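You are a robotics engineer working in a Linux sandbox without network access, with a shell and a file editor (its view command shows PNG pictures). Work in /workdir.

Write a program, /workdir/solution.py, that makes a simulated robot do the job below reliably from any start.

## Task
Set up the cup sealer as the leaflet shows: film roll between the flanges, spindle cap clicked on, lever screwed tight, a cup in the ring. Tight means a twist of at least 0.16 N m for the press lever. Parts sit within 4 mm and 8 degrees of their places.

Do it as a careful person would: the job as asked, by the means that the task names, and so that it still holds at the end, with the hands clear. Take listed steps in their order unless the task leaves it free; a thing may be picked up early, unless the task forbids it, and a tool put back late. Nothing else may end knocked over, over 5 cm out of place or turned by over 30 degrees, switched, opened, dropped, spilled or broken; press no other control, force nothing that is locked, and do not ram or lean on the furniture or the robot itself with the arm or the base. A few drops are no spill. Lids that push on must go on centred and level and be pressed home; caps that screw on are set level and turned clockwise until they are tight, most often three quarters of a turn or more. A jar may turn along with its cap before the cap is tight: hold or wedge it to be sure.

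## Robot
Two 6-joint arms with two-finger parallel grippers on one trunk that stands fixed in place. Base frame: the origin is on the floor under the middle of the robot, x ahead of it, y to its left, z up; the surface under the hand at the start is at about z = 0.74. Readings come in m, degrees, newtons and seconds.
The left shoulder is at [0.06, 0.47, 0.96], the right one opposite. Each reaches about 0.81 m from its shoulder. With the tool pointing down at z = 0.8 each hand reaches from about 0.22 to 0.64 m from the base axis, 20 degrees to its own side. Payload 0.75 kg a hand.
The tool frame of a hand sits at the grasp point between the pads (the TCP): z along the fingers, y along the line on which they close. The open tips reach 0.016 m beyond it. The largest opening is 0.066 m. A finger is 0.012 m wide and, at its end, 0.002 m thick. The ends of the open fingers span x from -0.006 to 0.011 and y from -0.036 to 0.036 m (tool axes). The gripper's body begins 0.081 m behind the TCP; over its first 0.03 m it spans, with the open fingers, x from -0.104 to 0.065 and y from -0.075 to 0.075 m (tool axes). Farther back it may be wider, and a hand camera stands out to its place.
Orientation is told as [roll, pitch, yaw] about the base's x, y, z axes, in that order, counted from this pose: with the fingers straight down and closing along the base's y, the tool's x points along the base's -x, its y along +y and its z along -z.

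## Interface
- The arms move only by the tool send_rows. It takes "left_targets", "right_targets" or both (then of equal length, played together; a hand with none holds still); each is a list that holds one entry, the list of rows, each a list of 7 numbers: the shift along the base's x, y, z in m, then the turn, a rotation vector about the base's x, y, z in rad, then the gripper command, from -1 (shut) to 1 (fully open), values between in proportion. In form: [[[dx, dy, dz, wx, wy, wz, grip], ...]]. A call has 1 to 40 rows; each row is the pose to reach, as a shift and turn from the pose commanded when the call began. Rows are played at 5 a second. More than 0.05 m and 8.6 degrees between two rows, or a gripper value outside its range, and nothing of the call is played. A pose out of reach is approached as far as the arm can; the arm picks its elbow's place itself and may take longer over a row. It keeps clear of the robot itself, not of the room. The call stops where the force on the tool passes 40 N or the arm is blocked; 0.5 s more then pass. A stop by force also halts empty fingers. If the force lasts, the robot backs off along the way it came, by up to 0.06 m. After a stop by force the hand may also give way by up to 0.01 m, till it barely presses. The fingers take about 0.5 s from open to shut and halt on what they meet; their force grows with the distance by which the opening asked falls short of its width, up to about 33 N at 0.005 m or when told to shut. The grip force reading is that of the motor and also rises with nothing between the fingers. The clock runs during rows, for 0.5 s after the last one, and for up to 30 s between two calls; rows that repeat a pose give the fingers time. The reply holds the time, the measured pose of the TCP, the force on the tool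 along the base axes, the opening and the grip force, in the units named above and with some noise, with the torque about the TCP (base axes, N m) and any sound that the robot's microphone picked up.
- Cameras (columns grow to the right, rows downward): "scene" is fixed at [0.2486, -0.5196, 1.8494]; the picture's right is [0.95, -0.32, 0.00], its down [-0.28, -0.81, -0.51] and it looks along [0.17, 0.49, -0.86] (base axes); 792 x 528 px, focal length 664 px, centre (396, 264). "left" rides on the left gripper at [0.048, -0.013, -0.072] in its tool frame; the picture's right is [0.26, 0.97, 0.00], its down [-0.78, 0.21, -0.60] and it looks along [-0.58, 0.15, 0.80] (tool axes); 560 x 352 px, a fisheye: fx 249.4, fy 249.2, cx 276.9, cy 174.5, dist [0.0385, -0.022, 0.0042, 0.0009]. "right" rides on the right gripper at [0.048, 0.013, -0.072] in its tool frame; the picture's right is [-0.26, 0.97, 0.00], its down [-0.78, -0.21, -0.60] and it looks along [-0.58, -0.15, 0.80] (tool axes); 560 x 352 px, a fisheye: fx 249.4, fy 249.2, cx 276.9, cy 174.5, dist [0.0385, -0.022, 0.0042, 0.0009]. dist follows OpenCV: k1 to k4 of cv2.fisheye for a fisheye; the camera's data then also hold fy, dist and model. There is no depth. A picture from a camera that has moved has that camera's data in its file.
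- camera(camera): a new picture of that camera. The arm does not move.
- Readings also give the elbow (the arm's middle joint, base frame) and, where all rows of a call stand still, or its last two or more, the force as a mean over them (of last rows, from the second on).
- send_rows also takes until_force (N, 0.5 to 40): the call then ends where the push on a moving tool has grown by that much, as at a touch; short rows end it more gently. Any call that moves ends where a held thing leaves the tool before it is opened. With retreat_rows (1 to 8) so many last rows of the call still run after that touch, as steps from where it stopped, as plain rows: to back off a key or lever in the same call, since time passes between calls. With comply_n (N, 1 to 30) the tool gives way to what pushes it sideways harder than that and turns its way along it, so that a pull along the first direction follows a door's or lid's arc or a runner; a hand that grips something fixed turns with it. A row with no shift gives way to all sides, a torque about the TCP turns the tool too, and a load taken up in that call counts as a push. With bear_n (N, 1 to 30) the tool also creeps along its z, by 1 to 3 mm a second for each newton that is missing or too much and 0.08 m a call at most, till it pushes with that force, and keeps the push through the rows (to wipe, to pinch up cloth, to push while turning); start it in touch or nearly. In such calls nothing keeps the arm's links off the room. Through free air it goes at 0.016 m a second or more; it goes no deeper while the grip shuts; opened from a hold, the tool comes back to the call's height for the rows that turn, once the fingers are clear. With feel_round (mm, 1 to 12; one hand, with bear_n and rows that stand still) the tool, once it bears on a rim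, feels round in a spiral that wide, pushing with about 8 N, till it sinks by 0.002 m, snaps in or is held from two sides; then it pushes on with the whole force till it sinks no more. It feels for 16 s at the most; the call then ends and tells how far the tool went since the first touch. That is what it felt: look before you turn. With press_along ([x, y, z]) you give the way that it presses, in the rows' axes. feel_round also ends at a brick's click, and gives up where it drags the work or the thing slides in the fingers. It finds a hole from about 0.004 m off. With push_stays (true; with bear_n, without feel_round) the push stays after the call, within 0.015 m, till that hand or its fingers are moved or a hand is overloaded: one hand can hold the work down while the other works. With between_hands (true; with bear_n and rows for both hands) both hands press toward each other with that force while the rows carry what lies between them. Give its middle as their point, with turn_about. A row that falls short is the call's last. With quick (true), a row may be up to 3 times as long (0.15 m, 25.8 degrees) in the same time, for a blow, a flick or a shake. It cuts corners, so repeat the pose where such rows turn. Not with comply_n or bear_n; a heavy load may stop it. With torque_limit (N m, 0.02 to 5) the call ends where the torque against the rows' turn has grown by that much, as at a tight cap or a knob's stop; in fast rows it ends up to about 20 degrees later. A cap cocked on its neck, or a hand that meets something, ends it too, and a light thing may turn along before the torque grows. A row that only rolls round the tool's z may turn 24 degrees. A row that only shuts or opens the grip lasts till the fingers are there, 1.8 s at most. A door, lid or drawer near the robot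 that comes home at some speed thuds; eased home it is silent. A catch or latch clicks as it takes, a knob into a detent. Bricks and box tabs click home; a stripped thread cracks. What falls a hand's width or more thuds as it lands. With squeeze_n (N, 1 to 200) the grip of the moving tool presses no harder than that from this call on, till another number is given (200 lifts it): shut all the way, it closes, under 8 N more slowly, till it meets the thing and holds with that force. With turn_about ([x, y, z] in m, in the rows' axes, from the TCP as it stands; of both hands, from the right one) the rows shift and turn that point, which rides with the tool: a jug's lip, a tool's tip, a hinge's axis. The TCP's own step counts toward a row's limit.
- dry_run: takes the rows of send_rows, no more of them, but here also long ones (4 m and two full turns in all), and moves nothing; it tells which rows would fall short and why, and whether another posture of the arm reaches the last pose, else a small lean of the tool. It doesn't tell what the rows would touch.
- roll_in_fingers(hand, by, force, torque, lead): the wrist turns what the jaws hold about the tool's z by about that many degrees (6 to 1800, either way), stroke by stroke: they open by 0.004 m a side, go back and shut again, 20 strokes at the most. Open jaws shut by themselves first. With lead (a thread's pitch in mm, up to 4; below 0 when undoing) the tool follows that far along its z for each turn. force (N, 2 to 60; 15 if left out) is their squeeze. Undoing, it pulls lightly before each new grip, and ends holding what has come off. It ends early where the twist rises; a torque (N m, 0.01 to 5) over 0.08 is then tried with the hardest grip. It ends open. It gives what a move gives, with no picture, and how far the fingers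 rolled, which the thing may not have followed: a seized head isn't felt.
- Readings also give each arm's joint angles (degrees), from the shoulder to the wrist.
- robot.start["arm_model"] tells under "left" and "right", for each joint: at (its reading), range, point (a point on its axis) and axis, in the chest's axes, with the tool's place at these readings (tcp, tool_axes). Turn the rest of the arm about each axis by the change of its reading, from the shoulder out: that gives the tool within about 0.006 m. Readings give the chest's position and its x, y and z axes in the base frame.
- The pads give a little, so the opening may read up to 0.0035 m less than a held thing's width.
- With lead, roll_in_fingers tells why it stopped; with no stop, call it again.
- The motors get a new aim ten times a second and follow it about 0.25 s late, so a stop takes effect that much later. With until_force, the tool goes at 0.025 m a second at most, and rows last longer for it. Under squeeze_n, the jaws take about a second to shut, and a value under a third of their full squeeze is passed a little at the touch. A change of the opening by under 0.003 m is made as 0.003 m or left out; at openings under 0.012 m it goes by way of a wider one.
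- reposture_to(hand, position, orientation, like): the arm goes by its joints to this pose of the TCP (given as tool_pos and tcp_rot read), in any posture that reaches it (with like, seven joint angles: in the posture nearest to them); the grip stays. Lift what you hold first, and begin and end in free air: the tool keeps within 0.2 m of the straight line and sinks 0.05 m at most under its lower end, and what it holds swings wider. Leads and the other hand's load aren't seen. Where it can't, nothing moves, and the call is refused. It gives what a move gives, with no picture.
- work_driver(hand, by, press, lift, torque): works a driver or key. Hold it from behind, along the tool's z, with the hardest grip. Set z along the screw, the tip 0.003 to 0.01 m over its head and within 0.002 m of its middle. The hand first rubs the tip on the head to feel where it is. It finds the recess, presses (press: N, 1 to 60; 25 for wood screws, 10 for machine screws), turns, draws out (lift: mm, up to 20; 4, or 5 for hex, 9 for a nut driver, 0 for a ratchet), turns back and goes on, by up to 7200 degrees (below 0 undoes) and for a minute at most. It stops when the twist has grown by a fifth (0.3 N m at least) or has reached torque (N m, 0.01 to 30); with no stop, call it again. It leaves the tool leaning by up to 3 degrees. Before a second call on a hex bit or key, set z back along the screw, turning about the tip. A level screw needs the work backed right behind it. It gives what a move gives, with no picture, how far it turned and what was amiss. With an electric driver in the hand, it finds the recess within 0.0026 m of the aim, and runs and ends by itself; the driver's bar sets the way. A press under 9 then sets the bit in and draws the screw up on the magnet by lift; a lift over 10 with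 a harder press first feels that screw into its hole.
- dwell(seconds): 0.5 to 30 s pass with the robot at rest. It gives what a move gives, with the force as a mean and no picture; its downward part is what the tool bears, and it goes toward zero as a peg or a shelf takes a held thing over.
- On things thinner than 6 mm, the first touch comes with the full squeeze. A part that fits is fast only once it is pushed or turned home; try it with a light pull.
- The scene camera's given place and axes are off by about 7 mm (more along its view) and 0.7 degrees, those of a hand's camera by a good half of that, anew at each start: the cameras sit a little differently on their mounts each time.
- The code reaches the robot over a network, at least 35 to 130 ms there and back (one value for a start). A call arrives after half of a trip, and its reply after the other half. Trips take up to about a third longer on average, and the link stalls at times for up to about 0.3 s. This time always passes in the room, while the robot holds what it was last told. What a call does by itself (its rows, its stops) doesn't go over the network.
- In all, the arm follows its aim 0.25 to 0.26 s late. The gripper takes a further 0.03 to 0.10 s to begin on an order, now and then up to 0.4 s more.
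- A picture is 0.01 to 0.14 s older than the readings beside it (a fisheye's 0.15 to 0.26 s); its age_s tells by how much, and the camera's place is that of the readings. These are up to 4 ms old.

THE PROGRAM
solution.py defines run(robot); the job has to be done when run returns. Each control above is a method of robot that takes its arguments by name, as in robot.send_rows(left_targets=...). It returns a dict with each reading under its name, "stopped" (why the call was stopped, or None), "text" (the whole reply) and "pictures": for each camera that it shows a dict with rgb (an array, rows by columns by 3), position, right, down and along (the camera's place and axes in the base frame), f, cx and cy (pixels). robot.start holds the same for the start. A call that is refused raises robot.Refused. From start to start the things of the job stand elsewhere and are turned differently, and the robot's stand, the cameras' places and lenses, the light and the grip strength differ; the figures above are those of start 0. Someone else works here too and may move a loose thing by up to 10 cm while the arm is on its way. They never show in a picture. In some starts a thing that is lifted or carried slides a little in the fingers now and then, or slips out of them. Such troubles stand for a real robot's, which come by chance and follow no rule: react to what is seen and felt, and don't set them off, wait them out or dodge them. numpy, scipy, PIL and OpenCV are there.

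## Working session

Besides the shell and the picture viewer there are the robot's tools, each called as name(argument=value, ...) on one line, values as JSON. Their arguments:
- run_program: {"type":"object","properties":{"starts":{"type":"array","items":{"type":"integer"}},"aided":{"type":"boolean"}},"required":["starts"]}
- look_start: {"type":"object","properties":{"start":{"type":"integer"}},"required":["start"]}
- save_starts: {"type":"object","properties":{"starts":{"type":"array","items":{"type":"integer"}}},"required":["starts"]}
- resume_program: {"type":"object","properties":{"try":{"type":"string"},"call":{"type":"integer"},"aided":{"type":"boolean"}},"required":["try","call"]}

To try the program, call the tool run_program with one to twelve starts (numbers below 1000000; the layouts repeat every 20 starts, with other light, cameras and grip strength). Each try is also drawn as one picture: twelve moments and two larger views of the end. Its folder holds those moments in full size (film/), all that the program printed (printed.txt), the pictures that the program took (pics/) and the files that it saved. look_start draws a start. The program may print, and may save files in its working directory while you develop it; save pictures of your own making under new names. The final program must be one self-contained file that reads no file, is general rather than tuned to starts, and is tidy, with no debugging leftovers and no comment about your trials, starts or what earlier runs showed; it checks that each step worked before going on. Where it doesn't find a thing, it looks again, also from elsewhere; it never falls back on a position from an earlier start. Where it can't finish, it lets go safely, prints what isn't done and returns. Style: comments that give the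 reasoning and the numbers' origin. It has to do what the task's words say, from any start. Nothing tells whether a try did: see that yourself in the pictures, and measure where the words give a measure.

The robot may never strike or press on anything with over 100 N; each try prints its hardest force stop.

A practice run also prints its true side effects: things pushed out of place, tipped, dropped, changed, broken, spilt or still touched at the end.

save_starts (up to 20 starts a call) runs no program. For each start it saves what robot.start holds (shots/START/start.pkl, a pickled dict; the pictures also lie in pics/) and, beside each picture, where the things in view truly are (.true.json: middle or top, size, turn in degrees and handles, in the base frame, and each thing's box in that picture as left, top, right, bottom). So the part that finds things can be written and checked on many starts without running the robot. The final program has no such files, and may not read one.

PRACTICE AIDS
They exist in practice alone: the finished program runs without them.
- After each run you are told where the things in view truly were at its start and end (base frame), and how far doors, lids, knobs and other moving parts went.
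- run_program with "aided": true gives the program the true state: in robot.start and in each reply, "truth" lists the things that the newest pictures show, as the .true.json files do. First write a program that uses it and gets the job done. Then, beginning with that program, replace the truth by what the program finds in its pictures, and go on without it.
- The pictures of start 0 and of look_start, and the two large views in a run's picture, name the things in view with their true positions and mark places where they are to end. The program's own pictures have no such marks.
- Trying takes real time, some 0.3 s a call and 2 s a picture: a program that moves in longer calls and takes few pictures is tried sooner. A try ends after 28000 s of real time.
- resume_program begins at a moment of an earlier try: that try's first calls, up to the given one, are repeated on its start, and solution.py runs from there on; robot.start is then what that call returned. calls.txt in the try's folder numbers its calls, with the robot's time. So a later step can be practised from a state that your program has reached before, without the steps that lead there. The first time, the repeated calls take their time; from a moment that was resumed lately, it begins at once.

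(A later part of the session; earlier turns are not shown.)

```bash
cd /workdir; sed -n 241,470p src/n_job.py; cat src/dbg.py
```

```text
        Once it is home the pads slip on its handle at 0.2 to 0.4 N m, which is tight and strips nothing. The twist is what
        the motors give at the end of a stroke beyond what they give for the same stroke with open fingers."""
        angle, hand, in_part = choose_stroke(self.hands, part)
        grips = part.grips[0]
        self.take(hand, part, grips, in_part, views)
        start, centre = hand.tool, part.middle
        hand.held = None  # the boss bears it

        def stroke(opening, share=1.0):
            hand.set_grip(opening)
            if opening == 0 and abs(hand.opening - grips.width) > 0.004:
                raise Trouble("the fingers have missed the %s" % part.name)
            hand.swing(start, centre, (0, share * angle), np.zeros(3), ease=False)
            torque = hand.torque(centre)
            hand.set_grip(grips.width + 0.013, 2)
            hand.swing(start, centre, (share * angle, 0))
            return torque

        try:
            idle, twists = np.mean([stroke(grips.width + 0.013) for _ in range(4)]), []
            # Its pitch is 1.5 mm; three more turns allow for slip and for the doubt in `short`.
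            while len(twists) * angle < 2 * math.pi * (short / (1.5 * MM) + 3) and not part.fastened:
                # The pads catch on the handle's ribs by turns, so hard strokes are ended at different places.
                hard = max(twists[-2:], default=0) > 0.6 * TIGHT
                twists.append(stroke(0.0, 1 - 0.12 * hard * (len(twists) % 4)) - idle)
                part.fastened = sum(twist > TIGHT + 0.05 for twist in twists[-8:]) >= 3  # a reading scatters by 0.03 N m
        finally:
            self.let_go(hand)
        self.record(part, self.calibration.sealer() @ part.seat.short_by(0))
        return hand

    def finish(self, part):
        """Bring home a part that is on its way, until the pictures show it there."""
        hand = next((hand for hand in self.hands if not hand.parked()), self.nearest(part))
        for _ in range(6):
            views = self.measure(hand, part)
            short, aside, tilt = self.miss(part)
            part.fastened |= part.fastening == "click" and any(one.clicked for one in self.hands)
            if not self.on_its_way(part):
                raise Trouble("the %s has not stayed in its place" % part.name)
            # With one side on a rail, the pan is 4 mm up and tilted by 5 degrees; a push would take it over the stop.
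            askew = aside > 3.3 * MM and tilt > 3 * DEG or short < -3.5 * MM
            crooked = askew if part.entry.railed else aside > 0.005 or tilt > 8 * DEG
            if short < NEAR_ENOUGH and not crooked and (part.fastened or not part.fastening):
                return
            step = self.screw if part.fastening == "thread" else self.poke if len(part.buttons) and not crooked else self.slide_on
            part.fastened &= part.fastening != "thread"
            hand = step(part, max(short, MM), views)
        raise Trouble("the %s doesn't come home" % part.name)

    # -- after a trouble

    def free_hands(self, put_back):
        """Let go of what is lost or safe. A part that is still carried is drawn clear and, if so told, put back."""
        for hand in self.hands:
            part = hand.held
            if not hand.holds():
                hand.held = None
                if self.room.gaps(hand.side, hand.q, hand.balls())[0] < 0.015:
                    self.let_go(hand)
            elif self.on_its_way(part) or part.origin is None or apart(part.origin, part.pose)[0] < 0.01:
                self.let_go(hand)
            else:
                short, aside, _ = self.miss(part)
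                if aside < 0.015 and short < part.seat.mouth + RUN_UP:
                    way = self.calibration.sealer()[:3, :3] @ part.seat.way
                    hand.line(shift(way * (short - part.seat.mouth - RUN_UP)) @ hand.tool, 0.03)
                if put_back:
                    others = [(T, 0.3) for poses in self.free_places(part, part.origin) for T in poses]
                    self.set_down(hand, self.table_seat([(part.origin, 2.0)] + others))

    def locate(self, part):
        """Find a part again that no hand holds, beginning where it was last."""
        ways = [self.find_anywhere, self.find_in_seat, self.find_on_sealer]
        if part.pose is not None:
            short, aside, _ = self.miss(part)
            in_seat = aside < 0.035 and short < part.seat.mouth + RUN_UP + 0.01
            over_sealer = (np.abs(apply(inv(self.calibration.sealer()), part.middle)[:2]) < (0.18, 0.1)).all()
            first = [self.find_in_seat] * bool(in_seat) + [self.find_on_sealer] * bool(over_sealer) + [self.find_near]
            ways = first + [way for way in ways if way not in first]
            if not in_seat:
                self.room.things.pop(part.name, None)
        if not any(way(part) for way in ways):
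            raise Trouble("the %s can't be found" % part.name)
        if part.flat and part.origin is not None:
            self.tell_way_up(part)

    def install(self, part):
        for hand in self.hands:
            hand.clicked = False
        for attempt in range(ATTEMPTS):
            self.whim = min(0.3 * attempt, 0.6)
            try:
                if attempt:
                    self.free_hands(put_back=attempt % 3 == 0)
                if (attempt or part.pose is None) and not self.holder(part):
                    self.locate(part)
                if not self.on_its_way(part):
                    self.bring(part)
                return self.finish(part)
            except Trouble as trouble:
                print("%s: %s" % (part.name, trouble))
        raise Trouble("giving up on the %s" % part.name)

    def clear_away(self):
        """Leave nothing in the fingers and both hands well clear."""
        for _ in range(3):
            try:
                self.free_hands(put_back=True)
                for hand in self.hands:
                    self.use(hand)
                return
            except Trouble as trouble:
                print("clearing away: %s" % trouble)


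def press_home(hand, part, tool, way, forces):
    """Press a part that has arrived lightly or, if it clicks, with one force after the other until that is heard."""
    if part.fastening != "click":
        return hand.trace([shift(2 * MM * way) @ tool] * 4, 2.5 * way)
    for force in forces:
        if hand.clicked or (hand.tool[:3, 3] - tool[:3, 3]) @ way > 0.005:  # beyond its seat, the fingers are slipping
            break
        hand.press(tool, way, force)


class Guide:
    """The line along which a held part goes into its seat, as tool poses."""

    def __init__(self, hand, seat, spin, variant=0):
        self.hand, self.part, self.seat, self.spin, self.variant = hand, hand.held, seat, spin, variant

    def tool(self, short):
        return self.hand.calibration.sealer() @ self.seat.short_by(short, self.variant) @ self.spin @ inv(self.part.in_hand)

    @property
    def way(self):
        return self.hand.calibration.sealer()[:3, :3] @ self.seat.way

    @property
    def nose(self):
        return apply(self.part.in_hand, self.seat.nose)

    @property
    def short(self):
        return (apply(self.tool(0), self.nose) - apply(self.hand.tool, self.nose)) @ self.way

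    def enter(self):
        """Go into the mouth. The arm is soft, so a miss only presses lightly; then the part is wiggled in."""
        hand, mouth = self.hand, self.seat.mouth
        depth = min(mouth, 0.01)
        hand.line(self.tool(mouth - depth), 0.015, push=np.zeros(3))
        for radius in (2 * MM, 4 * MM, 6 * MM, None):
            if mouth == 0 or self.short < mouth - 0.55 * depth:
                return True
            if radius:
                hand.wiggle(self.tool(mouth - 0.6 * depth), self.nose, self.way, radius, 2.0)
        return False

    def tuck(self, short):
        """Lower a part between rails that leave it only 1.5 mm a side: one side goes down well inside its rail and is
        pushed against it, and then the other side follows."""
        hand, level = self.hand, self.tool(short)
        origin, across = (level @ self.part.in_hand)[:3, 3], (level @ self.part.in_hand)[:3, 1]
        across = across * (-1 if self.part.pose[2, 1] > 0 else 1)  # toward the side that is lower already

        def at(aside, roll):
            return shift(aside * across + 0.05 * math.sin(roll) * EZ) @ turned(level, roll * np.cross(EZ, across), origin)

        hand.line(at(-4 * MM, 7 * DEG), 0.02)
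        hand.settle(at(-4 * MM, 7 * DEG), apply(inv(level), origin), tries=2)
        hand.line(at(3.5 * MM, 7 * DEG), 0.01, at(-4 * MM, 7 * DEG), across)
        hand.line(at(3.5 * MM, 0), 0.015, at(3.5 * MM, 7 * DEG), across)
        return self

    def furthest(self):
        """How near to its seat the hand can bring the part in comfort."""
        safe = min(self.seat.safe, self.short)
        for end in np.arange(0, safe, 0.006):
            places = np.array([self.tool(d) for d in np.linspace(safe, end, 4)]) @ self.part.in_hand
            if rate_moving(self.hand, self.part, places, inv(self.part.in_hand)[None], self.hand.grips.width)[0] > 0.5:
                return end
        return max(safe, 0.0)

    def unwedged(self, short):
        """The tool pose, shifted within the seat's play. The arm is some 25 times as stiff along its reach as across it,
        so a part that sticks is pressed to one side ever harder and wedges. On the other side, sticking frees it."""
        T = self.tool(short)
        J = jacobian(self.hand.side, self.hand.posture(T), apply(T, self.nose))[3:]
        force = np.linalg.solve(J / STIFFNESS @ J.T, self.way)
        aside = force / (force @ self.way) - self.way
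        return shift(-self.seat.play * aside / max(1.0, norm(aside))) @ T

    def slide(self, end, force=3.0):
        """Go on to `end` short of the seat; right into the seat it is pressed with some force."""
        hand, clicks = self.hand, self.seat is self.part.seat and self.part.fastening == "click"
        for attempt in range(3):
            try:
                if attempt:
                    hand.wiggle(self.unwedged(max(end, self.short - 0.005)), self.nose, self.way, 2 * MM, attempt * force)
                hand.line(self.unwedged(end), 0.04 / (1 + attempt), self.unwedged(self.short), self.way * (force if end == 0 else 0.5))
            except Stopped:
                if attempt or not hand.holds():
                    raise
            if self.short < end + (6 if clicks else 3) * MM:
                break
        if clicks and self.short < 6 * MM:
            press_home(hand, self.part, self.tool(0), self.way, (9, 13, 17))  # the pads slip at about 20 N

    def catch_thread(self):
        """Give a screw its first turn, and try with a light pull whether its thread has caught."""
        hand, start, centre, angle = self.hand, self.tool(self.short), self.part.middle, self.seat.turn * DEG
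        hand.swing(start, centre, (0, angle), 2.0 * self.way)
        pressed = hand.tool
        hand.line(shift(-0.006 * self.way) @ pressed, 0.015, pressed, -0.5 * self.way)
        return (pressed[:3, 3] - hand.tool[:3, 3]) @ self.way < 0.003


def run(robot):
    job = Job(robot)
    left = list(job.parts)
    try:
        job.survey()
        while left:
            job.install(left[0])
            print("done: %s" % left.pop(0).name)
    except Trouble as trouble:
        print("%s; not done: %s" % (trouble, ", ".join(part.name for part in left)))
    job.clear_away()

# ---- development hooks
import pickle, traceback, time, resource
WALL={}; T0=time.time()
def usage(): return 'wall %.0f cpu %.0f rss %.0f MB '%(time.time()-T0,time.process_time(),resource.getrusage(0).ru_maxrss/1024)+' '.join('%s %.0f'%kv for kv in WALL.items())
from PIL import Image, ImageDraw
np.set_printoptions(precision=1, suppress=True, linewidth=200)
class DBG:
    c=0
    def skip(): DBG.c+=1; return DBG.c%3!=1
    n=0; robot=None; t=0; bench=None; log=open('log.txt','w')
def say(*a): print('%6.1f'%DBG.t,*a,file=DBG.log,flush=True)
def dump(fit,label):
    ims=[]
    for o,sure in fit.found:
        v=o.view; im=cv2.resize(v.rgb,None,fx=1.5,fy=1.5,interpolation=cv2.INTER_CUBIC).copy()
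        for p,s in zip(o.pixels,sure):
            q=(p+.5)*1.5-.5; cv2.circle(im,(int(q[0]*16),int(q[1]*16)),11,(0,255,0) if s>.5 else (255,0,255),-1,cv2.LINE_AA,4)
        f=getattr(v,'fit',None)
        if f is not None and f is not fit:
            for o2,sure2 in f.found:
                for p in o2.pixels:
                    q=(p+.5)*1.5-.5; cv2.circle(im,(int(q[0]*16),int(q[1]*16)),8,(0,200,255),-1,cv2.LINE_AA,4)
        ims.append(im[::-1,::-1])
    if ims:
        DBG.n+=1; I=Image.fromarray(np.concatenate(ims,axis=1)); ImageDraw.Draw(I).text((3,3),'%d %s'%(DBG.n,label),fill=(255,255,0)); I.save('f%03d.jpg'%DBG.n,quality=88)
    return DBG.n
_track=track; DBG.on=False
def track(views,shape,*a,**k):
    f=_track(views,shape,*a,**k)
    if DBG.on and shape is not SEALER:
        import sys
        fr=sys._getframe(1); fr=fr.f_back if fr.f_code.co_name.startswith('<') else fr; who=fr.f_code.co_name+'<'+fr.f_back.f_code.co_name
        if 'find' not in who and 'adopt' not in who and not (who.startswith('check_hold') and k.get('x',1) and DBG.skip()): say('  fit f%03d'%dump(f,who),who,'share %.2f agree %.2f (%s) z'%(f.share,f.agreement,' '.join('%.2f/%.0f'%(a/max(b,1),b) for a,b in zip(f.supports,f.sizes))),f.x,'sealer',' '.join('-' if getattr(v,'fit',None) is None else '%.2f/%.0f'%(v.fit.share,v.fit.support) for v in views))
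    return f
_note=Hand.note
def note(self,r):
    _note(self,r); DBG.t=r['time']
    extra=[l for l in r['text'].split('\n') if l and not l.startswith(('time','left','right','chest','stops so far'))]
    if extra and DBG.on and self.side=='left': say('  TEXT',' | '.join(extra)[:300])
Hand.note=note
def wrapm(cls,name,after):
    f=getattr(cls,name)
    def g(self,*a,**k):
        r=f(self,*a,**k)
        if DBG.on: after(self,r,*a,**k)
        return r
    setattr(cls,name,g)
def err(h,T): return (h.tool[:3,3]-T[:3,3])*1000
wrapm(Hand,'line',lambda h,r,T,*a,**k: say('  line',h.side[0],'err',err(h,T),'F',h.force,'q',(h.q/DEG).round()))
wrapm(Hand,'settle',lambda h,r,T,*a,**k: say('  settle %.1f'%(r*1000),err(h,T)))
wrapm(Hand,'wiggle',lambda h,r,T,p,w,rad,F: say('  wiggle',rad,F,err(h,T),'F',h.force))
wrapm(Hand,'travel',lambda h,r,q,*a,**k: say('  travel',h.side[0],(q/DEG).round(),'err',(h.q-q)/DEG))
wrapm(Hand,'set_grip',lambda h,r,*a,**k: say('  grip %.1f force %.1f'%(h.opening*1000,h.reply[h.side+'_finger_force'])))
wrapm(Guide,'enter',lambda g,r: say(' enter',r,'depth %.1f'%((g.seat.mouth-g.short)*1000)))
wrapm(Guide,'slide',lambda g,r,end,*a: say(' slide to %.1f: short %.1f'%(end*1000,g.short*1000)))
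_cg=choose_grip
def choose_grip(hands,part,seat):
    r=_cg(hands,part,seat)
    if r[1] and __import__('sys')._getframe(1).f_code.co_name=='pick': say('choose',part.name,'%.2f'%r[0],r[1].side,part.grips.index(r[2]),'p',r[3][:3,3]*1000,'z',r[3][:3,2])
    return r
_cho=choose_handover
def choose_handover(giver,seat):
    r=_cho(giver,seat)
    if r[2]: say('handover',giver.held.name,'%.2f'%r[0],'from',giver.side,'at',r[1][:3,3]*1000,r[1][:3,2],'family',giver.held.grips.index(r[2]),'p',r[3][:3,3]*1000,'z',r[3][:3,2])
    return r
_cs=choose_slide
def choose_slide(hands,part,short):
    r=_cs(hands,part,short)
    if r[2]: say('slide',part.name,'%.2f'%r[0],'to %.0f'%(r[1]*1000),r[2].side,part.grips.index(r[3]),'p',r[4][:3,3]*1000,'z',r[4][:3,2])
    return r

class Counter:
    def __init__(s,r,n=0): s.r=r; s.n=n; s.start=r.start; s.Refused=r.Refused
    def __getattr__(s,k):
        f=getattr(s.r,k)
        def g(**a):
            s.n+=1; t=time.time(); r=f(**a); WALL[k]=WALL.get(k,0)+time.time()-t; return r
        return g
def snap(b,name):
    H={h.side:dict(mount=h.mount,wood=h.wood,command=h.command,grip=h.grip,held=h.held and h.held.name,fr=vars(h.friction),reply={k:v for k,v in h.reply.items() if k!='pictures'}) for h in b.hands}
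    st=dict(n=b.robot.n,cal=vars(b.calibration),H=H,parts={p.name:(p.pose,p.in_hand) for p in b.parts+[b.block]},more={p.name:(p.origin,p.fastened) for p in b.parts},things={k:(vars(s),T) for k,(s,T) in b.room.things.items()})
    pickle.dump(st,open('%s.pkl'%name.replace(' ','_'),'wb')); say('SNAP',name,'call',b.robot.n,usage())
def restore(robot,path):
    import glob
    st=pickle.load(open(glob.glob('/workdir/runs/'+path+'.pkl')[0],'rb'))
    b=Job.__new__(Job); b.robot=Counter(robot,st['n']); b.robot.start=dict(st['H']['left']['reply'],pictures=pickle.load(open('/workdir/shots/0/start.pkl','rb'))['pictures']); b.room=Room(); b.calibration=Calibration(); vars(b.calibration).update(st['cal'])
    b.parts,b.block=make_parts(),make_block(); P={p.name:p for p in b.parts+[b.block]}
    for k,(pose_,ih) in st['parts'].items(): P[k].pose,P[k].in_hand=pose_,ih
    for k,(o,f) in st.get('more',{}).items(): P[k].origin,P[k].fastened=o,f
    for k,(v,T) in st['things'].items():
        s=Shape.__new__(Shape); vars(s).update(v); b.room.things[k]=({'sealer':SEALER,'leaflet':LEAFLET,'furniture':FURNITURE}.get(k) or (P[k].shape if k in P else s),T)
    b.hands=[Hand(b.robot,side,b.room,b.calibration) for side in ('right','left')]
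    for h,o in (b.hands,b.hands[::-1]):
        d=st['H'][h.side]; h.other=o; h.mount,h.wood,h.command,h.grip=d['mount'],d['wood'],d['command'],d['grip']; h.held=P.get(d['held']); vars(h.friction).update(d['fr']); h.announce()
    DBG.on=True; b.P=P; b.whim=0
    return b
def fresh(robot):
    b=Job(Counter(robot)); b.survey(); DBG.on=True; snap(b,'survey'); b.P={p.name:p for p in b.parts}; return b
wrapm(Poke,'__init__',lambda k,r,h,part,short: say('poke',part.name,h.side,'merit %.2f rating %.2f short %.0f end %.0f'%(k.merit,k.rating,short*1000,k.end*1000),k.path[0][:3,2],k.path[-1][:3,2]))

wrapm(Job,'measure',lambda b,r,h,p,*a: say('MEASURE',p.name,'short %.1f aside %.1f tilt %.1f'%tuple(np.array(b.miss(p))/(MM,MM,DEG))))
wrapm(Hand,'torque',lambda h,r,c: say('  torque %.2f'%r))
wrapm(Guide,'catch_thread',lambda g,r: say(' thread caught',r,'short %.1f'%(g.short*1000)))
_cst=choose_stroke
def choose_stroke(hands,part):
    r=_cst(hands,part); say('stroke %.0f'%(r[0]/DEG),r[1].side,'p',r[2][:3,3]*1000,'z',r[2][:3,2]); return r
_print=print
def print(*a,**k):
    if "file" in k: _print(*a,**k)
    if 'file' not in k: say('PRINT',*a, '|', '<'.join(f.name for f in traceback.extract_tb(__import__('sys').exc_info()[2])[::-1]))
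_install=Job.install
def install(b,p):
    DBG.on=True; snap(b,p.name); say('=====',p.name); _install(b,p)
Job.install=install
_init=Bench.__init__
Bench.__init__=lambda b,robot: _init(b,robot if isinstance(robot,Counter) else Counter(robot))
def rest_from(b,names):
    try:
        for n in names: b.install(b.P[n])
        snap(b,'end')
    except Trouble as t: print('FAILED',t)
    b.clear_away()

wrapm(Room,'route',lambda room,r,side,a,b,balls,m: m<0.024 and say('  ROUTE margin',m,r and len(r)))
wrapm(Guide,'tuck',lambda g,r,s: say(' tuck',err(g.hand,g.tool(s))))

_ch=Job.check_hold
def check_hold(b,hand,views):
    if len(views)>1:
        DBG.k=getattr(DBG,'k',0)+1
        vs=[dict(vars(v),source=None,maps={},colours=None,usable=np.packbits(v.usable),rgb=cv2.imencode('.png',v.rgb)[1],blockers={k:(vars(s),T) for k,(s,T) in v.blockers.items()},fit=None,
                 move=hand.tool@inv(b.calibration.tool(hand.side,v.read[hand.side]))) for v in views]
    before=hand.held.in_hand; r=_ch(b,hand,views)
    d=hand.held.in_hand@inv(before); say('  HOLD',r,'turn',rot_vector(d[:3,:3])/DEG,'shift',d[:3,3]*1000)
    if len(views)>1: pickle.dump(dict(views=vs,tool=hand.tool,before=before,after=hand.held.in_hand,name=hand.held.name),open('hold%02d.pkl'%DBG.k,'wb'))
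    return r
Job.check_hold=check_hold

for _n in ('find_near','find_anywhere','find_in_seat','find_on_sealer'):
    wrapm(Bench,_n,lambda b,r,p,_n=_n: say('FIND',_n,p.name,r,*((p.middle*1000,p.pose[:3,2]*100) if r else ())))
_adopt=Bench.adopt
def adopt(b,part,views,places):
    seen=[]; f0=part.fit; part.fit=lambda *a: (seen.append(f0(*a)),seen[-1])[1]
    r=_adopt(b,part,views,places); del part.fit
    if seen:
        f=max(seen,key=lambda f:f.agreement*(f.support>30)); say('  adopt f%03d'%dump(f,'adopt'),len(seen),'best agree %.2f share %.2f colour %.2f support %.0f'%(f.agreement,f.share,f.colour,f.support),apply(f.pose,part.centre)*1000)
    return r
Bench.adopt=adopt
_find=Finder.find
def find(s,part,others,fallen):
    f=_find(s,part,others,fallen)
    if fallen and f: say('  finder f%03d'%dump(f,'finder'),'share %.2f colour %.2f score %.2f'%(f.share,f.colour,f.score))
    return f
Finder.find=find
```

```bash
cd /workdir; ./build.sh src/dbg.py && wc solution.py; cat sm.sh; cat lg.sh; nproc; free -g
```

```text
  2727  18360 148214 solution.py
#!/bin/bash
# sm.sh 036: incidents of all starts of a run
for d in /workdir/runs/$1_start*; do echo "#### $(basename $d) $(grep -c 'PRINT done' $d/log.txt) done, $(tail -1 $d/log.txt | cut -c1-7) s, narrow routes $(grep -c ROUTE $d/log.txt)"; grep -E "PRINT [^d]|TEXT heard: [^s]|HOLD False|enter False|caught False|Traceback" $d/log.txt | sed 's/the commanded pose is now the measured one//; s/(the readings are from after the stop)//' | cut -c1-${2:-210} | head -${3:-14}; done
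#!/bin/bash
# lg.sh 027_start5 [pattern]: key lines of a log
grep -E "${2:-=====|PRINT|MEASURE|choose|slide |enter|poke|stroke|thread|TEXT heard|SNAP end}" /workdir/runs/$1/log.txt | cut -c1-${3:-150}
2
               total        used        free      shared  buff/cache   available
Mem:               3           0           3           0           0           3
Swap:              0           0           0
```

run_program(starts=[60,61,64,65,68,70,71,73,74,75])

```text
start 60: the program ran to its end; ended at 1711 s after 566 calls; force stops 0; side effects: none; picture: runs/043_start60/film.png
truly, at the start (base frame, m): orange flange middle [0.523, -0.117, 0.788], turned 100.0 degrees; orange flange middle [0.538, -0.198, 0.788], turned 100.0 degrees; film roll middle [0.317, -0.122, 0.776], turned 180.0 degrees; steel roller middle [0.639, 0.268, 0.766], turned 47.0 degrees; blue winder middle [0.543, 0.315, 0.766], turned 86.0 degrees; drip pan middle [0.302, 0.485, 0.756], turned 94.0 degrees; cup ring middle [0.308, 0.321, 0.75], turned -87.0 degrees; plastic cup middle [0.44, 0.289, 0.792], turned -103.0 degrees; spindle cap middle [0.388, -0.287, 0.768], turned -72.0 degrees; press lever middle [0.436, 0.479, 0.844], turned -91.0 degrees; roll rest middle [0.317, -0.122, 0.746], turned -91.0 degrees
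truly, at the end (base frame, m): orange flange middle [0.565, 0.169, 1.054], turned 180.0 degrees; orange flange middle [0.565, 0.018, 1.054], turned 0.0 degrees; film roll middle [0.565, 0.094, 1.054], turned 0.0 degrees; steel roller middle [0.395, 0.101, 0.905], turned 0.0 degrees; blue winder middle [0.431, 0.09, 1.012], turned 0.0 degrees; drip pan middle [0.32, 0.1, 0.771], turned -89.0 degrees; cup ring middle [0.322, 0.101, 0.88], turned 140.0 degrees; plastic cup middle [0.323, 0.101, 0.84], turned -133.0 degrees; spindle cap middle [0.565, -0.006, 1.055], turned 0.0 degrees; press lever middle [0.478, 0.1, 1.09], turned -21.0 degrees; lever block middle [0.437, 0.479, 0.765], turned -91.0 degrees

start 61: the program ran to its end; ended at 1082 s after 400 calls; force stops 0; side effects: none; picture: runs/043_start61/film.png
truly, at the start (base frame, m): orange flange middle [0.48, -0.182, 0.788], turned 108.0 degrees; orange flange middle [0.505, -0.261, 0.788], turned 108.0 degrees; film roll middle [0.322, -0.186, 0.776], turned -149.0 degrees; steel roller middle [0.652, 0.228, 0.766], turned 91.0 degrees; blue winder middle [0.543, 0.309, 0.766], turned 86.0 degrees; drip pan middle [0.309, 0.501, 0.756], turned -53.0 degrees; cup ring middle [0.308, 0.267, 0.75], turned -91.0 degrees; plastic cup middle [0.444, 0.193, 0.792], turned -102.0 degrees; spindle cap middle [0.352, -0.325, 0.768], turned -112.0 degrees; press lever middle [0.51, 0.543, 0.753], turned -70.0 degrees; roll rest middle [0.322, -0.186, 0.746], turned -59.0 degrees; cap rest middle [0.352, -0.325, 0.746], turned -112.0 degrees; flange rest middle [0.493, -0.222, 0.753], turned -72.0 degrees
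truly, at the end (base frame, m): orange flange middle [0.565, 0.119, 1.054], turned -180.0 degrees; orange flange middle [0.565, -0.031, 1.054], turned 0.0 degrees; film roll middle [0.565, 0.044, 1.054], turned 0.0 degrees; steel roller middle [0.395, 0.05, 0.905], turned 0.0 degrees; blue winder middle [0.431, 0.042, 1.012], turned 0.0 degrees; drip pan middle [0.272, 0.457, 0.756], turned -53.0 degrees; cup ring middle [0.308, 0.267, 0.75], turned -91.0 degrees; spindle cap middle [0.565, -0.056, 1.055], turned 0.0 degrees; press lever middle [0.51, 0.543, 0.753], turned -70.0 degrees; lever block middle [0.44, 0.43, 0.765], turned -90.0 degrees; cap rest middle [0.352, -0.324, 0.746], turned -112.0 degrees

start 64: the program ran to its end; ended at 1757 s after 684 calls; force stops 0; side effects: none; picture: runs/043_start64/film.png
truly, at the start (base frame, m): orange flange middle [0.517, -0.204, 0.788], turned 78.0 degrees; orange flange middle [0.5, -0.285, 0.788], turned 78.0 degrees; film roll middle [0.371, -0.133, 0.776], turned 153.0 degrees; steel roller middle [0.636, 0.314, 0.766], turned 116.0 degrees; blue winder middle [0.565, 0.296, 0.766], turned 90.0 degrees; drip pan middle [0.334, 0.532, 0.756], turned -147.0 degrees; cup ring middle [0.324, 0.27, 0.75], turned -57.0 degrees; plastic cup middle [0.474, 0.262, 0.792], turned -80.0 degrees; spindle cap middle [0.385, -0.282, 0.768], turned -79.0 degrees; press lever middle [0.459, 0.368, 0.753], turned 140.0 degrees; roll rest middle [0.371, -0.133, 0.746], turned -118.0 degrees; cap rest middle [0.385, -0.282, 0.746], turned -79.0 degrees
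truly, at the end (base frame, m): orange flange middle [0.615, 0.119, 1.054], turned -180.0 degrees; orange flange middle [0.615, -0.032, 1.054], turned -1.0 degrees; film roll middle [0.615, 0.044, 1.054], turned 0.0 degrees; steel roller middle [0.444, 0.05, 0.905], turned 0.0 degrees; blue winder middle [0.481, 0.042, 1.012], turned 0.0 degrees; drip pan middle [0.37, 0.051, 0.771], turned -90.0 degrees; cup ring middle [0.371, 0.05, 0.88], turned 159.0 degrees; plastic cup middle [0.372, 0.05, 0.84], turned -20.0 degrees; spindle cap middle [0.615, -0.056, 1.055], turned 0.0 degrees; press lever middle [0.528, 0.05, 1.09], turned 150.0 degrees; lever block middle [0.49, 0.43, 0.765], turned -90.0 degrees

start 65: the program ran to its end; ended at 1753 s after 665 calls; force stops 0; side effects: none; picture: runs/043_start65/film.png
truly, at the start (base frame, m): orange flange middle [0.466, -0.194, 0.788], turned 75.0 degrees; orange flange middle [0.445, -0.273, 0.788], turned 75.0 degrees; film roll middle [0.327, -0.18, 0.776], turned -169.0 degrees; steel roller middle [0.68, 0.216, 0.766], turned 130.0 degrees; blue winder middle [0.588, 0.279, 0.766], turned 77.0 degrees; drip pan middle [0.352, 0.501, 0.756], turned 119.0 degrees; cup ring middle [0.336, 0.308, 0.75], turned -113.0 degrees; plastic cup middle [0.48, 0.257, 0.792], turned -86.0 degrees; spindle cap middle [0.421, -0.362, 0.768], turned -56.0 degrees; press lever middle [0.562, 0.412, 0.753], turned -32.0 degrees; roll rest middle [0.327, -0.18, 0.746], turned -80.0 degrees; flange rest middle [0.456, -0.233, 0.753], turned -105.0 degrees
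truly, at the end (base frame, m): orange flange middle [0.615, 0.119, 1.054], turned -180.0 degrees; orange flange middle [0.615, -0.031, 1.054], turned 1.0 degrees; film roll middle [0.615, 0.044, 1.054], turned 0.0 degrees; steel roller middle [0.445, 0.051, 0.905], turned 0.0 degrees; blue winder middle [0.48, 0.042, 1.012], turned 0.0 degrees; drip pan middle [0.37, 0.051, 0.771], turned -90.0 degrees; cup ring middle [0.372, 0.051, 0.88], turned 106.0 degrees; plastic cup middle [0.373, 0.051, 0.84], turned -101.0 degrees; spindle cap middle [0.615, -0.056, 1.055], turned 0.0 degrees; press lever middle [0.528, 0.05, 1.09], turned -3.0 degrees; cap rest middle [0.42, -0.363, 0.746], turned -55.0 degrees; lever block middle [0.489, 0.43, 0.765], turned -90.0 degrees

start 68: the program ran to its end; ended at 1953 s after 787 calls; force stops 0; side effects: none; picture: runs/043_start68/film.png
truly, at the start (base frame, m): orange flange middle [0.525, -0.235, 0.788], turned 105.0 degrees; orange flange middle [0.547, -0.314, 0.788], turned 105.0 degrees; film roll middle [0.377, -0.178, 0.776], turned 155.0 degrees; steel roller middle [0.674, 0.198, 0.766], turned 104.0 degrees; blue winder middle [0.568, 0.255, 0.766], turned 95.0 degrees; drip pan middle [0.365, 0.356, 0.756], turned -47.0 degrees; cup ring middle [0.337, 0.186, 0.75], turned -92.0 degrees; plastic cup middle [0.466, 0.208, 0.792], turned -93.0 degrees; spindle cap middle [0.56, -0.443, 0.768], turned -71.0 degrees; press lever middle [0.576, 0.487, 0.753], turned -44.0 degrees; lever block middle [0.49, 0.38, 0.765], turned -90.0 degrees; roll rest middle [0.377, -0.177, 0.746], turned -111.0 degrees
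truly, at the end (base frame, m): orange flange middle [0.615, 0.069, 1.054], turned -180.0 degrees; orange flange middle [0.615, -0.081, 1.054], turned 0.0 degrees; film roll middle [0.615, -0.006, 1.054], turned 0.0 degrees; steel roller middle [0.445, -0.001, 0.905], turned 0.0 degrees; blue winder middle [0.481, -0.01, 1.012], turned 0.0 degrees; drip pan middle [0.37, -0.001, 0.771], turned -90.0 degrees; cup ring middle [0.373, 0.001, 0.88], turned -45.0 degrees; plastic cup middle [0.373, 0.001, 0.84], turned -122.0 degrees; spindle cap middle [0.615, -0.106, 1.055], turned 0.0 degrees; press lever middle [0.528, 0.0, 1.09], turned 150.0 degrees

start 70: the program ran to its end; ended at 1756 s after 626 calls; force stops 2, the hardest at 47 N; side effects: none; picture: runs/043_start70/film.png
truly, at the start (base frame, m): orange flange middle [0.547, -0.148, 0.788], turned 118.0 degrees; orange flange middle [0.586, -0.221, 0.788], turned 118.0 degrees; film roll middle [0.403, -0.2, 0.776], turned -149.0 degrees; steel roller middle [0.671, 0.326, 0.766], turned 78.0 degrees; blue winder middle [0.592, 0.385, 0.766], turned 93.0 degrees; drip pan middle [0.318, 0.504, 0.756], turned -108.0 degrees; cup ring middle [0.335, 0.293, 0.75], turned -125.0 degrees; plastic cup middle [0.479, 0.324, 0.792], turned -93.0 degrees; spindle cap middle [0.355, -0.342, 0.768], turned -86.0 degrees; press lever middle [0.505, 0.546, 0.753], turned -175.0 degrees; roll rest middle [0.403, -0.2, 0.746], turned -60.0 degrees
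truly, at the end (base frame, m): orange flange middle [0.615, 0.169, 1.054], turned 180.0 degrees; orange flange middle [0.615, 0.018, 1.054], turned 0.0 degrees; film roll middle [0.615, 0.094, 1.054], turned 0.0 degrees; steel roller middle [0.444, 0.099, 0.905], turned 0.0 degrees; blue winder middle [0.48, 0.09, 1.012], turned 0.0 degrees; drip pan middle [0.37, 0.101, 0.771], turned -90.0 degrees; cup ring middle [0.372, 0.1, 0.88], turned -62.0 degrees; plastic cup middle [0.373, 0.101, 0.84], turned -88.0 degrees; spindle cap middle [0.615, -0.006, 1.055], turned 0.0 degrees; press lever middle [0.528, 0.1, 1.09], turned 118.0 degrees; cap rest middle [0.355, -0.341, 0.746], turned -86.0 degrees; lever block middle [0.49, 0.48, 0.765], turned -90.0 degrees

start 71: the program ran to its end; ended at 1823 s after 627 calls; force stops 0; side effects: none; picture: runs/043_start71/film.png
truly, at the start (base frame, m): orange flange middle [0.537, -0.124, 0.788], turned 63.0 degrees; orange flange middle [0.499, -0.198, 0.788], turned 63.0 degrees; film roll middle [0.385, -0.076, 0.776], turned 178.0 degrees; steel roller middle [0.72, 0.288, 0.766], turned 74.0 degrees; blue winder middle [0.624, 0.372, 0.766], turned 87.0 degrees; drip pan middle [0.35, 0.524, 0.756], turned -155.0 degrees; cup ring middle [0.329, 0.302, 0.75], turned -101.0 degrees; plastic cup middle [0.495, 0.298, 0.792], turned -121.0 degrees; spindle cap middle [0.328, -0.202, 0.768], turned -61.0 degrees; press lever middle [0.398, 0.528, 0.765], turned 146.0 degrees; roll rest middle [0.385, -0.075, 0.746], turned -88.0 degrees; cap rest middle [0.328, -0.202, 0.746], turned -61.0 degrees
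truly, at the end (base frame, m): orange flange middle [0.615, 0.169, 1.054], turned 180.0 degrees; orange flange middle [0.615, 0.018, 1.054], turned 0.0 degrees; film roll middle [0.615, 0.094, 1.054], turned 0.0 degrees; steel roller middle [0.444, 0.101, 0.905], turned 0.0 degrees; blue winder middle [0.48, 0.09, 1.012], turned 0.0 degrees; drip pan middle [0.37, 0.101, 0.771], turned -90.0 degrees; cup ring middle [0.372, 0.101, 0.88], turned 16.0 degrees; plastic cup middle [0.372, 0.1, 0.84], turned -84.0 degrees; spindle cap middle [0.615, -0.006, 1.055], turned 0.0 degrees; press lever middle [0.528, 0.1, 1.09], turned -153.0 degrees; lever block middle [0.495, 0.48, 0.765], turned -94.0 degrees

start 73: the program ran to its end; ended at 1642 s after 597 calls; force stops 0; side effects: none; picture: runs/043_start73/film.png
truly, at the start (base frame, m): orange flange middle [0.507, -0.138, 0.788], turned 85.0 degrees; orange flange middle [0.5, -0.22, 0.788], turned 85.0 degrees; film roll middle [0.368, -0.099, 0.776], turned 170.0 degrees; steel roller middle [0.68, 0.241, 0.766], turned 104.0 degrees; blue winder middle [0.603, 0.33, 0.766], turned 83.0 degrees; drip pan middle [0.357, 0.526, 0.756], turned 4.0 degrees; cup ring middle [0.333, 0.293, 0.75], turned -89.0 degrees; plastic cup middle [0.476, 0.304, 0.792], turned -82.0 degrees; spindle cap middle [0.566, -0.29, 0.768], turned -93.0 degrees; press lever middle [0.571, 0.596, 0.753], turned 145.0 degrees; roll rest middle [0.368, -0.099, 0.746], turned -101.0 degrees
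truly, at the end (base frame, m): orange flange middle [0.615, 0.169, 1.054], turned -180.0 degrees; orange flange middle [0.615, 0.018, 1.054], turned -1.0 degrees; film roll middle [0.615, 0.094, 1.054], turned 0.0 degrees; steel roller middle [0.445, 0.1, 0.905], turned 0.0 degrees; blue winder middle [0.481, 0.092, 1.012], turned 0.0 degrees; drip pan middle [0.37, 0.101, 0.771], turned -90.0 degrees; cup ring middle [0.372, 0.1, 0.88], turned -69.0 degrees; plastic cup middle [0.372, 0.099, 0.84], turned -90.0 degrees; spindle cap middle [0.615, -0.006, 1.055], turned 0.0 degrees; press lever middle [0.528, 0.1, 1.09], turned -160.0 degrees; lever block middle [0.49, 0.48, 0.765], turned -90.0 degrees

start 74: the program ran to its end; ended at 7240 s after 2696 calls; force stops 0; side effects: none; picture: runs/043_start74/film.png
truly, at the start (base frame, m): orange flange middle [0.501, -0.072, 0.788], turned 88.0 degrees; orange flange middle [0.498, -0.154, 0.788], turned 88.0 degrees; film roll middle [0.38, -0.151, 0.776], turned -177.0 degrees; steel roller middle [0.72, 0.277, 0.766], turned 155.0 degrees; blue winder middle [0.578, 0.335, 0.766], turned 79.0 degrees; drip pan middle [0.423, 0.508, 0.756], turned -67.0 degrees; cup ring middle [0.326, 0.301, 0.75], turned 39.0 degrees; plastic cup middle [0.48, 0.32, 0.792], turned -90.0 degrees; spindle cap middle [0.355, -0.277, 0.768], turned -124.0 degrees; press lever middle [0.553, 0.51, 0.844], turned -88.0 degrees; roll rest middle [0.38, -0.151, 0.746], turned -88.0 degrees; cap rest middle [0.355, -0.276, 0.746], turned -124.0 degrees; flange rest middle [0.5, -0.113, 0.753], turned -92.0 degrees
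truly, at the end (base frame, m): orange flange middle [0.615, 0.169, 1.054], turned 180.0 degrees; orange flange middle [0.615, 0.018, 1.054], turned -1.0 degrees; film roll middle [0.615, 0.094, 1.054], turned 0.0 degrees; steel roller middle [0.445, 0.101, 0.905], turned 0.0 degrees; blue winder middle [0.481, 0.091, 1.012], turned 0.0 degrees; drip pan middle [0.37, 0.1, 0.771], turned -90.0 degrees; cup ring middle [0.372, 0.101, 0.88], turned 85.0 degrees; plastic cup middle [0.372, 0.101, 0.84], turned -95.0 degrees; spindle cap middle [0.615, -0.006, 1.055], turned 0.0 degrees; press lever middle [0.528, 0.1, 1.09], turned -89.0 degrees

start 75: the program ran to its end; ended at 1813 s after 629 calls; force stops 4, the hardest at 52 N; side effects: none; picture: runs/043_start75/film.png
truly, at the start (base frame, m): orange flange middle [0.471, -0.062, 0.788], turned 82.0 degrees; orange flange middle [0.46, -0.144, 0.788], turned 82.0 degrees; film roll middle [0.327, -0.187, 0.776], turned 150.0 degrees; steel roller middle [0.697, 0.339, 0.766], turned 133.0 degrees; blue winder middle [0.593, 0.33, 0.766], turned 94.0 degrees; drip pan middle [0.364, 0.457, 0.756], turned 79.0 degrees; cup ring middle [0.354, 0.282, 0.75], turned -86.0 degrees; plastic cup middle [0.5, 0.328, 0.792], turned -87.0 degrees; spindle cap middle [0.515, -0.284, 0.768], turned -83.0 degrees; press lever middle [0.49, 0.604, 0.753], turned -161.0 degrees; roll rest middle [0.327, -0.187, 0.746], turned -121.0 degrees; flange rest middle [0.466, -0.103, 0.753], turned -98.0 degrees
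truly, at the end (base frame, m): orange flange middle [0.615, 0.169, 1.054], turned -180.0 degrees; orange flange middle [0.615, 0.019, 1.054], turned -1.0 degrees; film roll middle [0.615, 0.094, 1.054], turned 0.0 degrees; steel roller middle [0.444, 0.099, 0.905], turned 0.0 degrees; blue winder middle [0.48, 0.091, 1.012], turned 0.0 degrees; drip pan middle [0.37, 0.101, 0.771], turned -90.0 degrees; cup ring middle [0.372, 0.1, 0.88], turned -84.0 degrees; plastic cup middle [0.373, 0.1, 0.84], turned 23.0 degrees; press lever middle [0.528, 0.1, 1.09], turned -161.0 degrees; lever block middle [0.49, 0.48, 0.765], turned -90.0 degrees
```

```bash
cd /workdir; ./sm.sh 043 230 22
```

```text
#### 043_start60 10 done, 1710.5  s, narrow routes 2
#### 043_start61 6 done, 1081.6  s, narrow routes 0
 771.0 PRINT pan: the pan is not where it was | close_fit<pick<bring<install
 812.3 PRINT pan: the fingers closed to 0 mm on the pan | take<pick<bring<install
 854.3 PRINT pan: the fingers closed to 0 mm on the pan | take<pick<bring<install
 895.2 PRINT pan: the fingers closed to 0 mm on the pan | take<pick<bring<install
 935.4 PRINT pan: the fingers closed to 0 mm on the pan | take<pick<bring<install
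 984.8 PRINT pan: the fingers closed to 0 mm on the pan | take<pick<bring<install
1025.5 PRINT pan: the fingers closed to 0 mm on the pan | take<pick<bring<install
1079.1 PRINT pan: the fingers closed to 0 mm on the pan | take<pick<bring<install
1079.1 PRINT giving up on the pan; not done: pan, ring, cup, lever | install<install<run
#### 043_start64 10 done, 1757.4  s, narrow routes 0
#### 043_start65 10 done, 1752.5  s, narrow routes 0
#### 043_start68 10 done, 1952.8  s, narrow routes 0
 742.9 PRINT roller: the roller is not where it was | close_fit<pick<bring<install
 935.4 PRINT pan: the pan is not where it was | close_fit<pick<bring<install
#### 043_start70 10 done, 1756.4  s, narrow routes 0
 261.6 PRINT inner flange: the left arm was stopped: stopped in row 6 (left hand): the force on the tool passed its limit at 41 N ;  | send<follow<trace<line<g<slide<g<slide_on<finish<install
#### 043_start71 10 done, 1823.0  s, narrow routes 0
 718.5 PRINT roller: neither hand can take the roller further | slide_on<finish<install
1221.0 PRINT lever: the lever is not where it was | close_fit<pick<bring<install
#### 043_start73 10 done, 1641.8  s, narrow routes 0
1076.6 PRINT cup: the fingers closed to 0 mm on the cup | take<pick<bring<install
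#### 043_start74 10 done, 7240.2  s, narrow routes 0
3188.4 PRINT lever: the lever doesn't come home | finish<install
4843.3 PRINT lever: the lever doesn't come home | finish<install
6516.6 PRINT lever: the lever doesn't come home | finish<install
#### 043_start75 10 done, 1812.6  s, narrow routes 1
 256.6 PRINT inner flange: the left arm was stopped: stopped in row 6 (left hand): the force on the tool passed its limit at 40 N ;  | send<follow<trace<line<g<slide<g<slide_on<finish<install
 592.3 PRINT outer flange: the right arm was stopped: stopped in row 8 (right hand): the force on the tool passed its limit at 51 N ;  | send<follow<trace<line<g<slide<g<bring<install
```

```bash
cd /workdir; ls runs | tail -14; cat runs/043_start61/printed.txt | tail -20
```

```text
040_start47
040_start49
040_start51
040_start54
043_start60
043_start61
043_start64
043_start65
043_start68
043_start70
043_start71
043_start73
043_start74
043_start75
```

```bash
cd /workdir; awk '$1>750 && $1<900' runs/043_start61/log.txt | cut -c1-220
```

```text
 751.2   line l err [-0.4  1.   1.1] F [-2.3  2.1 -3.9] q [ 53.  18.  78. -25.  66. 149.]
 751.2  enter True depth 9.0
 752.8   line l err [-0.   0.5 -0.2] F [-4.5  5.1  5.1] q [ 53.  18.  79. -26.  65. 150.]
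 752.8  slide to 0.0: short -0.5
 754.0   grip 14.6 force 32.9
 755.3   grip 27.5 force 0.1
 758.3   line l err [-0.2  0.8 -1.8] F [-0.1  0.2 -1.5] q [ 56.  14.  75. -25.  74. 149.]
 762.0   travel l [ 73.  22.  76. -50.  70. 120.] err [-0.   0.1  0.2  0.1  0.  -0.2]
 762.0   fit f042 fit<measure share 0.79 agree 0.80 (0.82/72 0.78/151) z [-0.1  0.  -0.1  0.1  0.4  0.1] sealer 0.75/483 0.74/406
 762.0 MEASURE winder short -0.1 aside 1.6 tilt 0.2
 762.0 PRINT done: winder | 
 762.0 SNAP pan call 254 wall 800 cpu 92 rss 305 MB camera 59 reposture_to 2 send_rows 556
 762.0 ===== pan
 762.0 choose pan 0.47 left 0 p [-51.   0.  36.] z [ 0.  0. -1.]
 771.0   travel l [ 36.  26. 126. -37.  63. 156.] err [ 0.  -0.2  0.2  0.1 -0.1  0.1]
 771.0   fit f043 fit<close_fit share 0.27 agree 0.27 (0.27/110) z [ 1.6  0.6 -0.8 -0.8 -2.  -1.3] sealer -
 771.0 PRINT pan: the pan is not where it was | close_fit<pick<bring<install
 779.6   travel l [ 13. -14. 121.  -1. 102. -18.] err [ 0.2 -0.3 -0.1 -0.1  0.1  0.3]
 783.1   travel l [ -2. -18. 124. -21.  94. -61.] err [-0.2 -0.1 -0.1  0.3 -0.  -0.3]
 786.8   travel l [   3.   -7.  113.  -29.   70. -109.] err [ 0.1  0.7  0.2 -0.2  0.1  0.2]
 790.1   travel l [ 24.  -5. 111. -28.  80. -91.] err [ 0.   0.5 -0.4  0.1  0.2 -0.2]
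 790.1   fit f044 fit<search share 0.78 agree 0.78 (0.80/151 0.80/124 0.78/126 0.75/101) z [-0.8 -0.5  0.  -0.4  0.5 -0.3] sealer 0.80/86 - 0.83/53 -
 790.1   fit f045 fit<search share 0.81 agree 0.80 (0.81/75 0.81/47 0.64/5 0.82/2) z [-0.1 -0.2  0.   0.2  0.  -0.4] sealer - 0.80/86 - 0.83/53
 790.1   fit f046 fit<search share 0.65 agree 0.63 (0.62/68 0.75/58 0.53/22 0.45/6) z [-0.3 -0.1 -0.1  0.1  0.  -0.4] sealer 0.80/86 - - 0.83/53
 790.1   finder f047 share 0.81 colour 0.99 score 1.14
 790.1 FIND find_near pan True [272.7 456.1 753.1] [ 3.6 -1.6 99.9]
 790.1 choose pan 0.47 left 0 p [-51.   0.  36.] z [ 0.  0. -1.]
 795.8   travel l [  4.  10. 127.  -8.  64. -98.] err [-0.  -0.2  0.2 -0.1 -0.1  0.1]
 795.8   fit f048 fit<close_fit share 0.80 agree 0.80 (0.80/159) z [-0.6  0.   0.1 -0.7 -0.3  0.1] sealer -
 795.8 choose pan 0.47 left 0 p [-51.   0.  36.] z [ 0.  0. -1.]
 803.6   travel l [ 13. -12. 152.   1.  42.  49.] err [-0.  -0.4 -0.   0.2 -0.3 -0.4]
 803.6   fit f049 fit<close_fit share 0.77 agree 0.77 (0.79/152 0.75/130) z [ 0.  -0.2  0.   0.2  0.3  0.2] sealer - -
 806.2   line l err [-1.3  0.6 -1.5] F [ 0.7  0.5 -2.3] q [ 13.  -3. 155.   2.  31.  48.]
 806.2   settle 1.4 [-1.3  0.6 -1.5]
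 806.2   fit f050 fit<close_fit share 0.75 agree 0.75 (0.79/151 0.74/131 0.72/124) z [ 0.3 -0.3  0.   0.1  0.   0.2] sealer - - -
 807.9   line l err [-0.7  1.3 13.9] F [2.3 1.3 4.4] q [ 13.  -1. 155.   1.  27.  50.]
 811.0   settle 20.4 [-12.7   3.7  15.4]
 812.3 PRINT pan: the fingers closed to 0 mm on the pan | take<pick<bring<install
 815.1   line l err [-0.2  0.2  0.5] F [-0.5  0.3  0.3] q [ 13. -15. 151.   0.  50.  49.]
 818.9   travel l [ 14. -20. 126.   6. 102.  -3.] err [ 0.4  0.6 -0.2 -0.3 -0.2  0.6]
 822.7   travel l [  1. -18. 124. -19.  95. -58.] err [ 0.3  0.5  0.1 -0.1 -0.1 -0.2]
 826.0   travel l [ 15. -11. 117. -29.  75. -99.] err [ 0.2 -0.2  0.2 -0.2 -0.2  0.3]
 830.3   travel l [ 26.  -3. 109. -10. 101. -35.] err [ 0.   0.  -0.1  0.1  0.  -0.4]
 830.3   fit f051 fit<search share 0.79 agree 0.78 (0.82/162 0.76/139 0.78/130 0.76/98) z [-0.9 -0.7  0.  -0.3  0.4 -0.1] sealer 0.78/177 - 0.83/54 -
 830.3   fit f052 fit<search share 0.80 agree 0.79 (0.81/86 0.80/55 0.74/27 0.81/1) z [-0.  -0.1  0.   0.2  0.1 -0.1] sealer 0.78/177 - - 0.83/54
 830.3   fit f053 fit<search share 0.68 agree 0.67 (0.70/83 0.73/44 0.59/43 0.00/0) z [-0.4 -0.1  0.   0.7  0.3 -0.5] sealer - 0.78/177 - 0.83/54
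 830.3   finder f054 share 0.82 colour 0.99 score 1.15
 830.3 FIND find_near pan True [273.  456.3 752.2] [ 3.6  2.7 99.9]
 830.3 choose pan 0.47 left 0 p [-51.   0.  36.] z [ 0.  0. -1.]
 836.4   travel l [ 20.  17. 122. -20.  71. -93.] err [-0.  -0.4  0.2 -0.1  0.   0.2]
 836.4   fit f055 fit<close_fit share 0.82 agree 0.82 (0.82/150) z [ 0.3 -0.3  0.1 -1.  -0.4 -0.3] sealer -
 836.4 choose pan 0.41 left 0 p [-51.   0.  36.] z [ 0.  0. -1.]
 843.8   travel l [ 12. -12. 153.   2.  40.  48.] err [-0.5 -0.6 -0.3  0.5  0.5 -0.6]
 843.8   fit f056 fit<close_fit share 0.78 agree 0.78 (0.81/151 0.75/130) z [-0.  -0.1 -0.1  0.3  0.4  0.8] sealer - -
 846.5   line l err [-2.3  0.  -1.8] F [-0.1 -1.8 -2.6] q [ 12.  -3. 155.   3.  30.  46.]
 848.2   settle 1.0 [ 0.8 -0.5  2. ]
 848.2   fit f057 fit<close_fit share 0.78 agree 0.78 (0.82/151 0.75/129 0.75/127) z [ 0.6 -0.3  0.1  0.  -0.   0.4] sealer - - -
 849.9   line l err [-0.3  0.9 16. ] F [ 1.6 -0.1  4.8] q [ 13.  -2. 156.   2.  27.  48.]
 853.0   settle 23.4 [-14.1   3.1  18.3]
 854.3 PRINT pan: the fingers closed to 0 mm on the pan | take<pick<bring<install
 857.4   line l err [1.6 0.8 2.2] F [-0.2 -0.5 -1. ] q [ 12. -16. 151.   2.  51.  47.]
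 860.8   travel l [  9. -22. 127.  22.  92.  35.] err [ 0.3  1.2 -0.3 -0.5 -0.5  1.4]
 865.9   travel l [ -6. -19. 125. -17.  97. -52.] err [ 0.9  1.8 -0.6 -0.8  0.1  0.9]
 868.6   travel l [  1.  -8. 115. -14.  98. -44.] err [ 0.5  1.2 -0.2 -0.2  0.3  0.4]
 872.1   travel l [ 15.   9.  94.  -1. 105. -17.] err [0.  0.2 0.  0.2 0.1 0.2]
 872.1   fit f058 fit<search share 0.80 agree 0.80 (0.81/84 0.76/67 0.82/73 0.82/69) z [-0.9 -0.5  0.  -0.4  0.2 -0.5] sealer - - 0.78/186 -
 872.1   fit f059 fit<search share 0.79 agree 0.80 (0.78/72 0.81/44 0.82/4 0.00/0) z [ 0.   0.2 -0.  -0.3  0.4 -0.1] sealer - - - 0.78/186
 872.1   fit f060 fit<search share 0.59 agree 0.59 (0.59/55 0.62/32 0.59/27 0.56/19) z [ 0.   0.  -0.2  0.7  0.1  0.3] sealer 0.78/186 - - -
 872.1   finder f061 share 0.82 colour 0.99 score 1.14
 872.1 FIND find_near pan True [273.4 456.2 752.8] [  2.    1.9 100. ]
 872.1 choose pan 0.43 left 0 p [-51.   0.  36.] z [ 0.  0. -1.]
 878.7   travel l [-12.  10. 129.   6.  66. -71.] err [ 0.5 -0.8  0.5 -0.6  0.3  1.3]
 878.7   fit f062 fit<close_fit share 0.82 agree 0.82 (0.82/156) z [ 0.1  0.1 -0.1 -0.1 -0.9 -0.7] sealer 0.78/107
 878.7 choose pan 0.42 left 0 p [-51.   0.  36.] z [ 0.  0. -1.]
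 885.3   travel l [ 13. -12. 153.   2.  40.  48.] err [-1.4 -1.6  0.3  1.6  0.2 -2.2]
 885.3   fit f063 fit<close_fit share 0.79 agree 0.79 (0.81/159 0.77/139) z [0.2 0.  0.  0.  0.9 1.3] sealer 0.78/107 -
 888.0   line l err [-0.7  0.5  2.1] F [ 0.2  0.1 -2.5] q [ 12.  -5. 155.   3.  30.  47.]
 888.0   settle 1.1 [-0.7  0.5  2.1]
 888.0   fit f064 fit<close_fit share 0.77 agree 0.77 (0.81/160 0.77/139 0.73/126) z [ 0.4 -0.1  0.1 -0.1  0.   0.3] sealer 0.78/107 - -
 889.7   line l err [-0.4  1.4 16. ] F [1.8 0.3 4.4] q [ 12.  -2. 156.   3.  27.  46.]
 894.4   settle 25.6 [-10.1   4.   23.1]
 895.2 PRINT pan: the fingers closed to 0 mm on the pan | take<pick<bring<install
 898.2   line l err [-4.7  4.1  3.8] F [ 1.  -0.4 -0.8] q [ 10. -19. 150.   2.  55.  43.]
```

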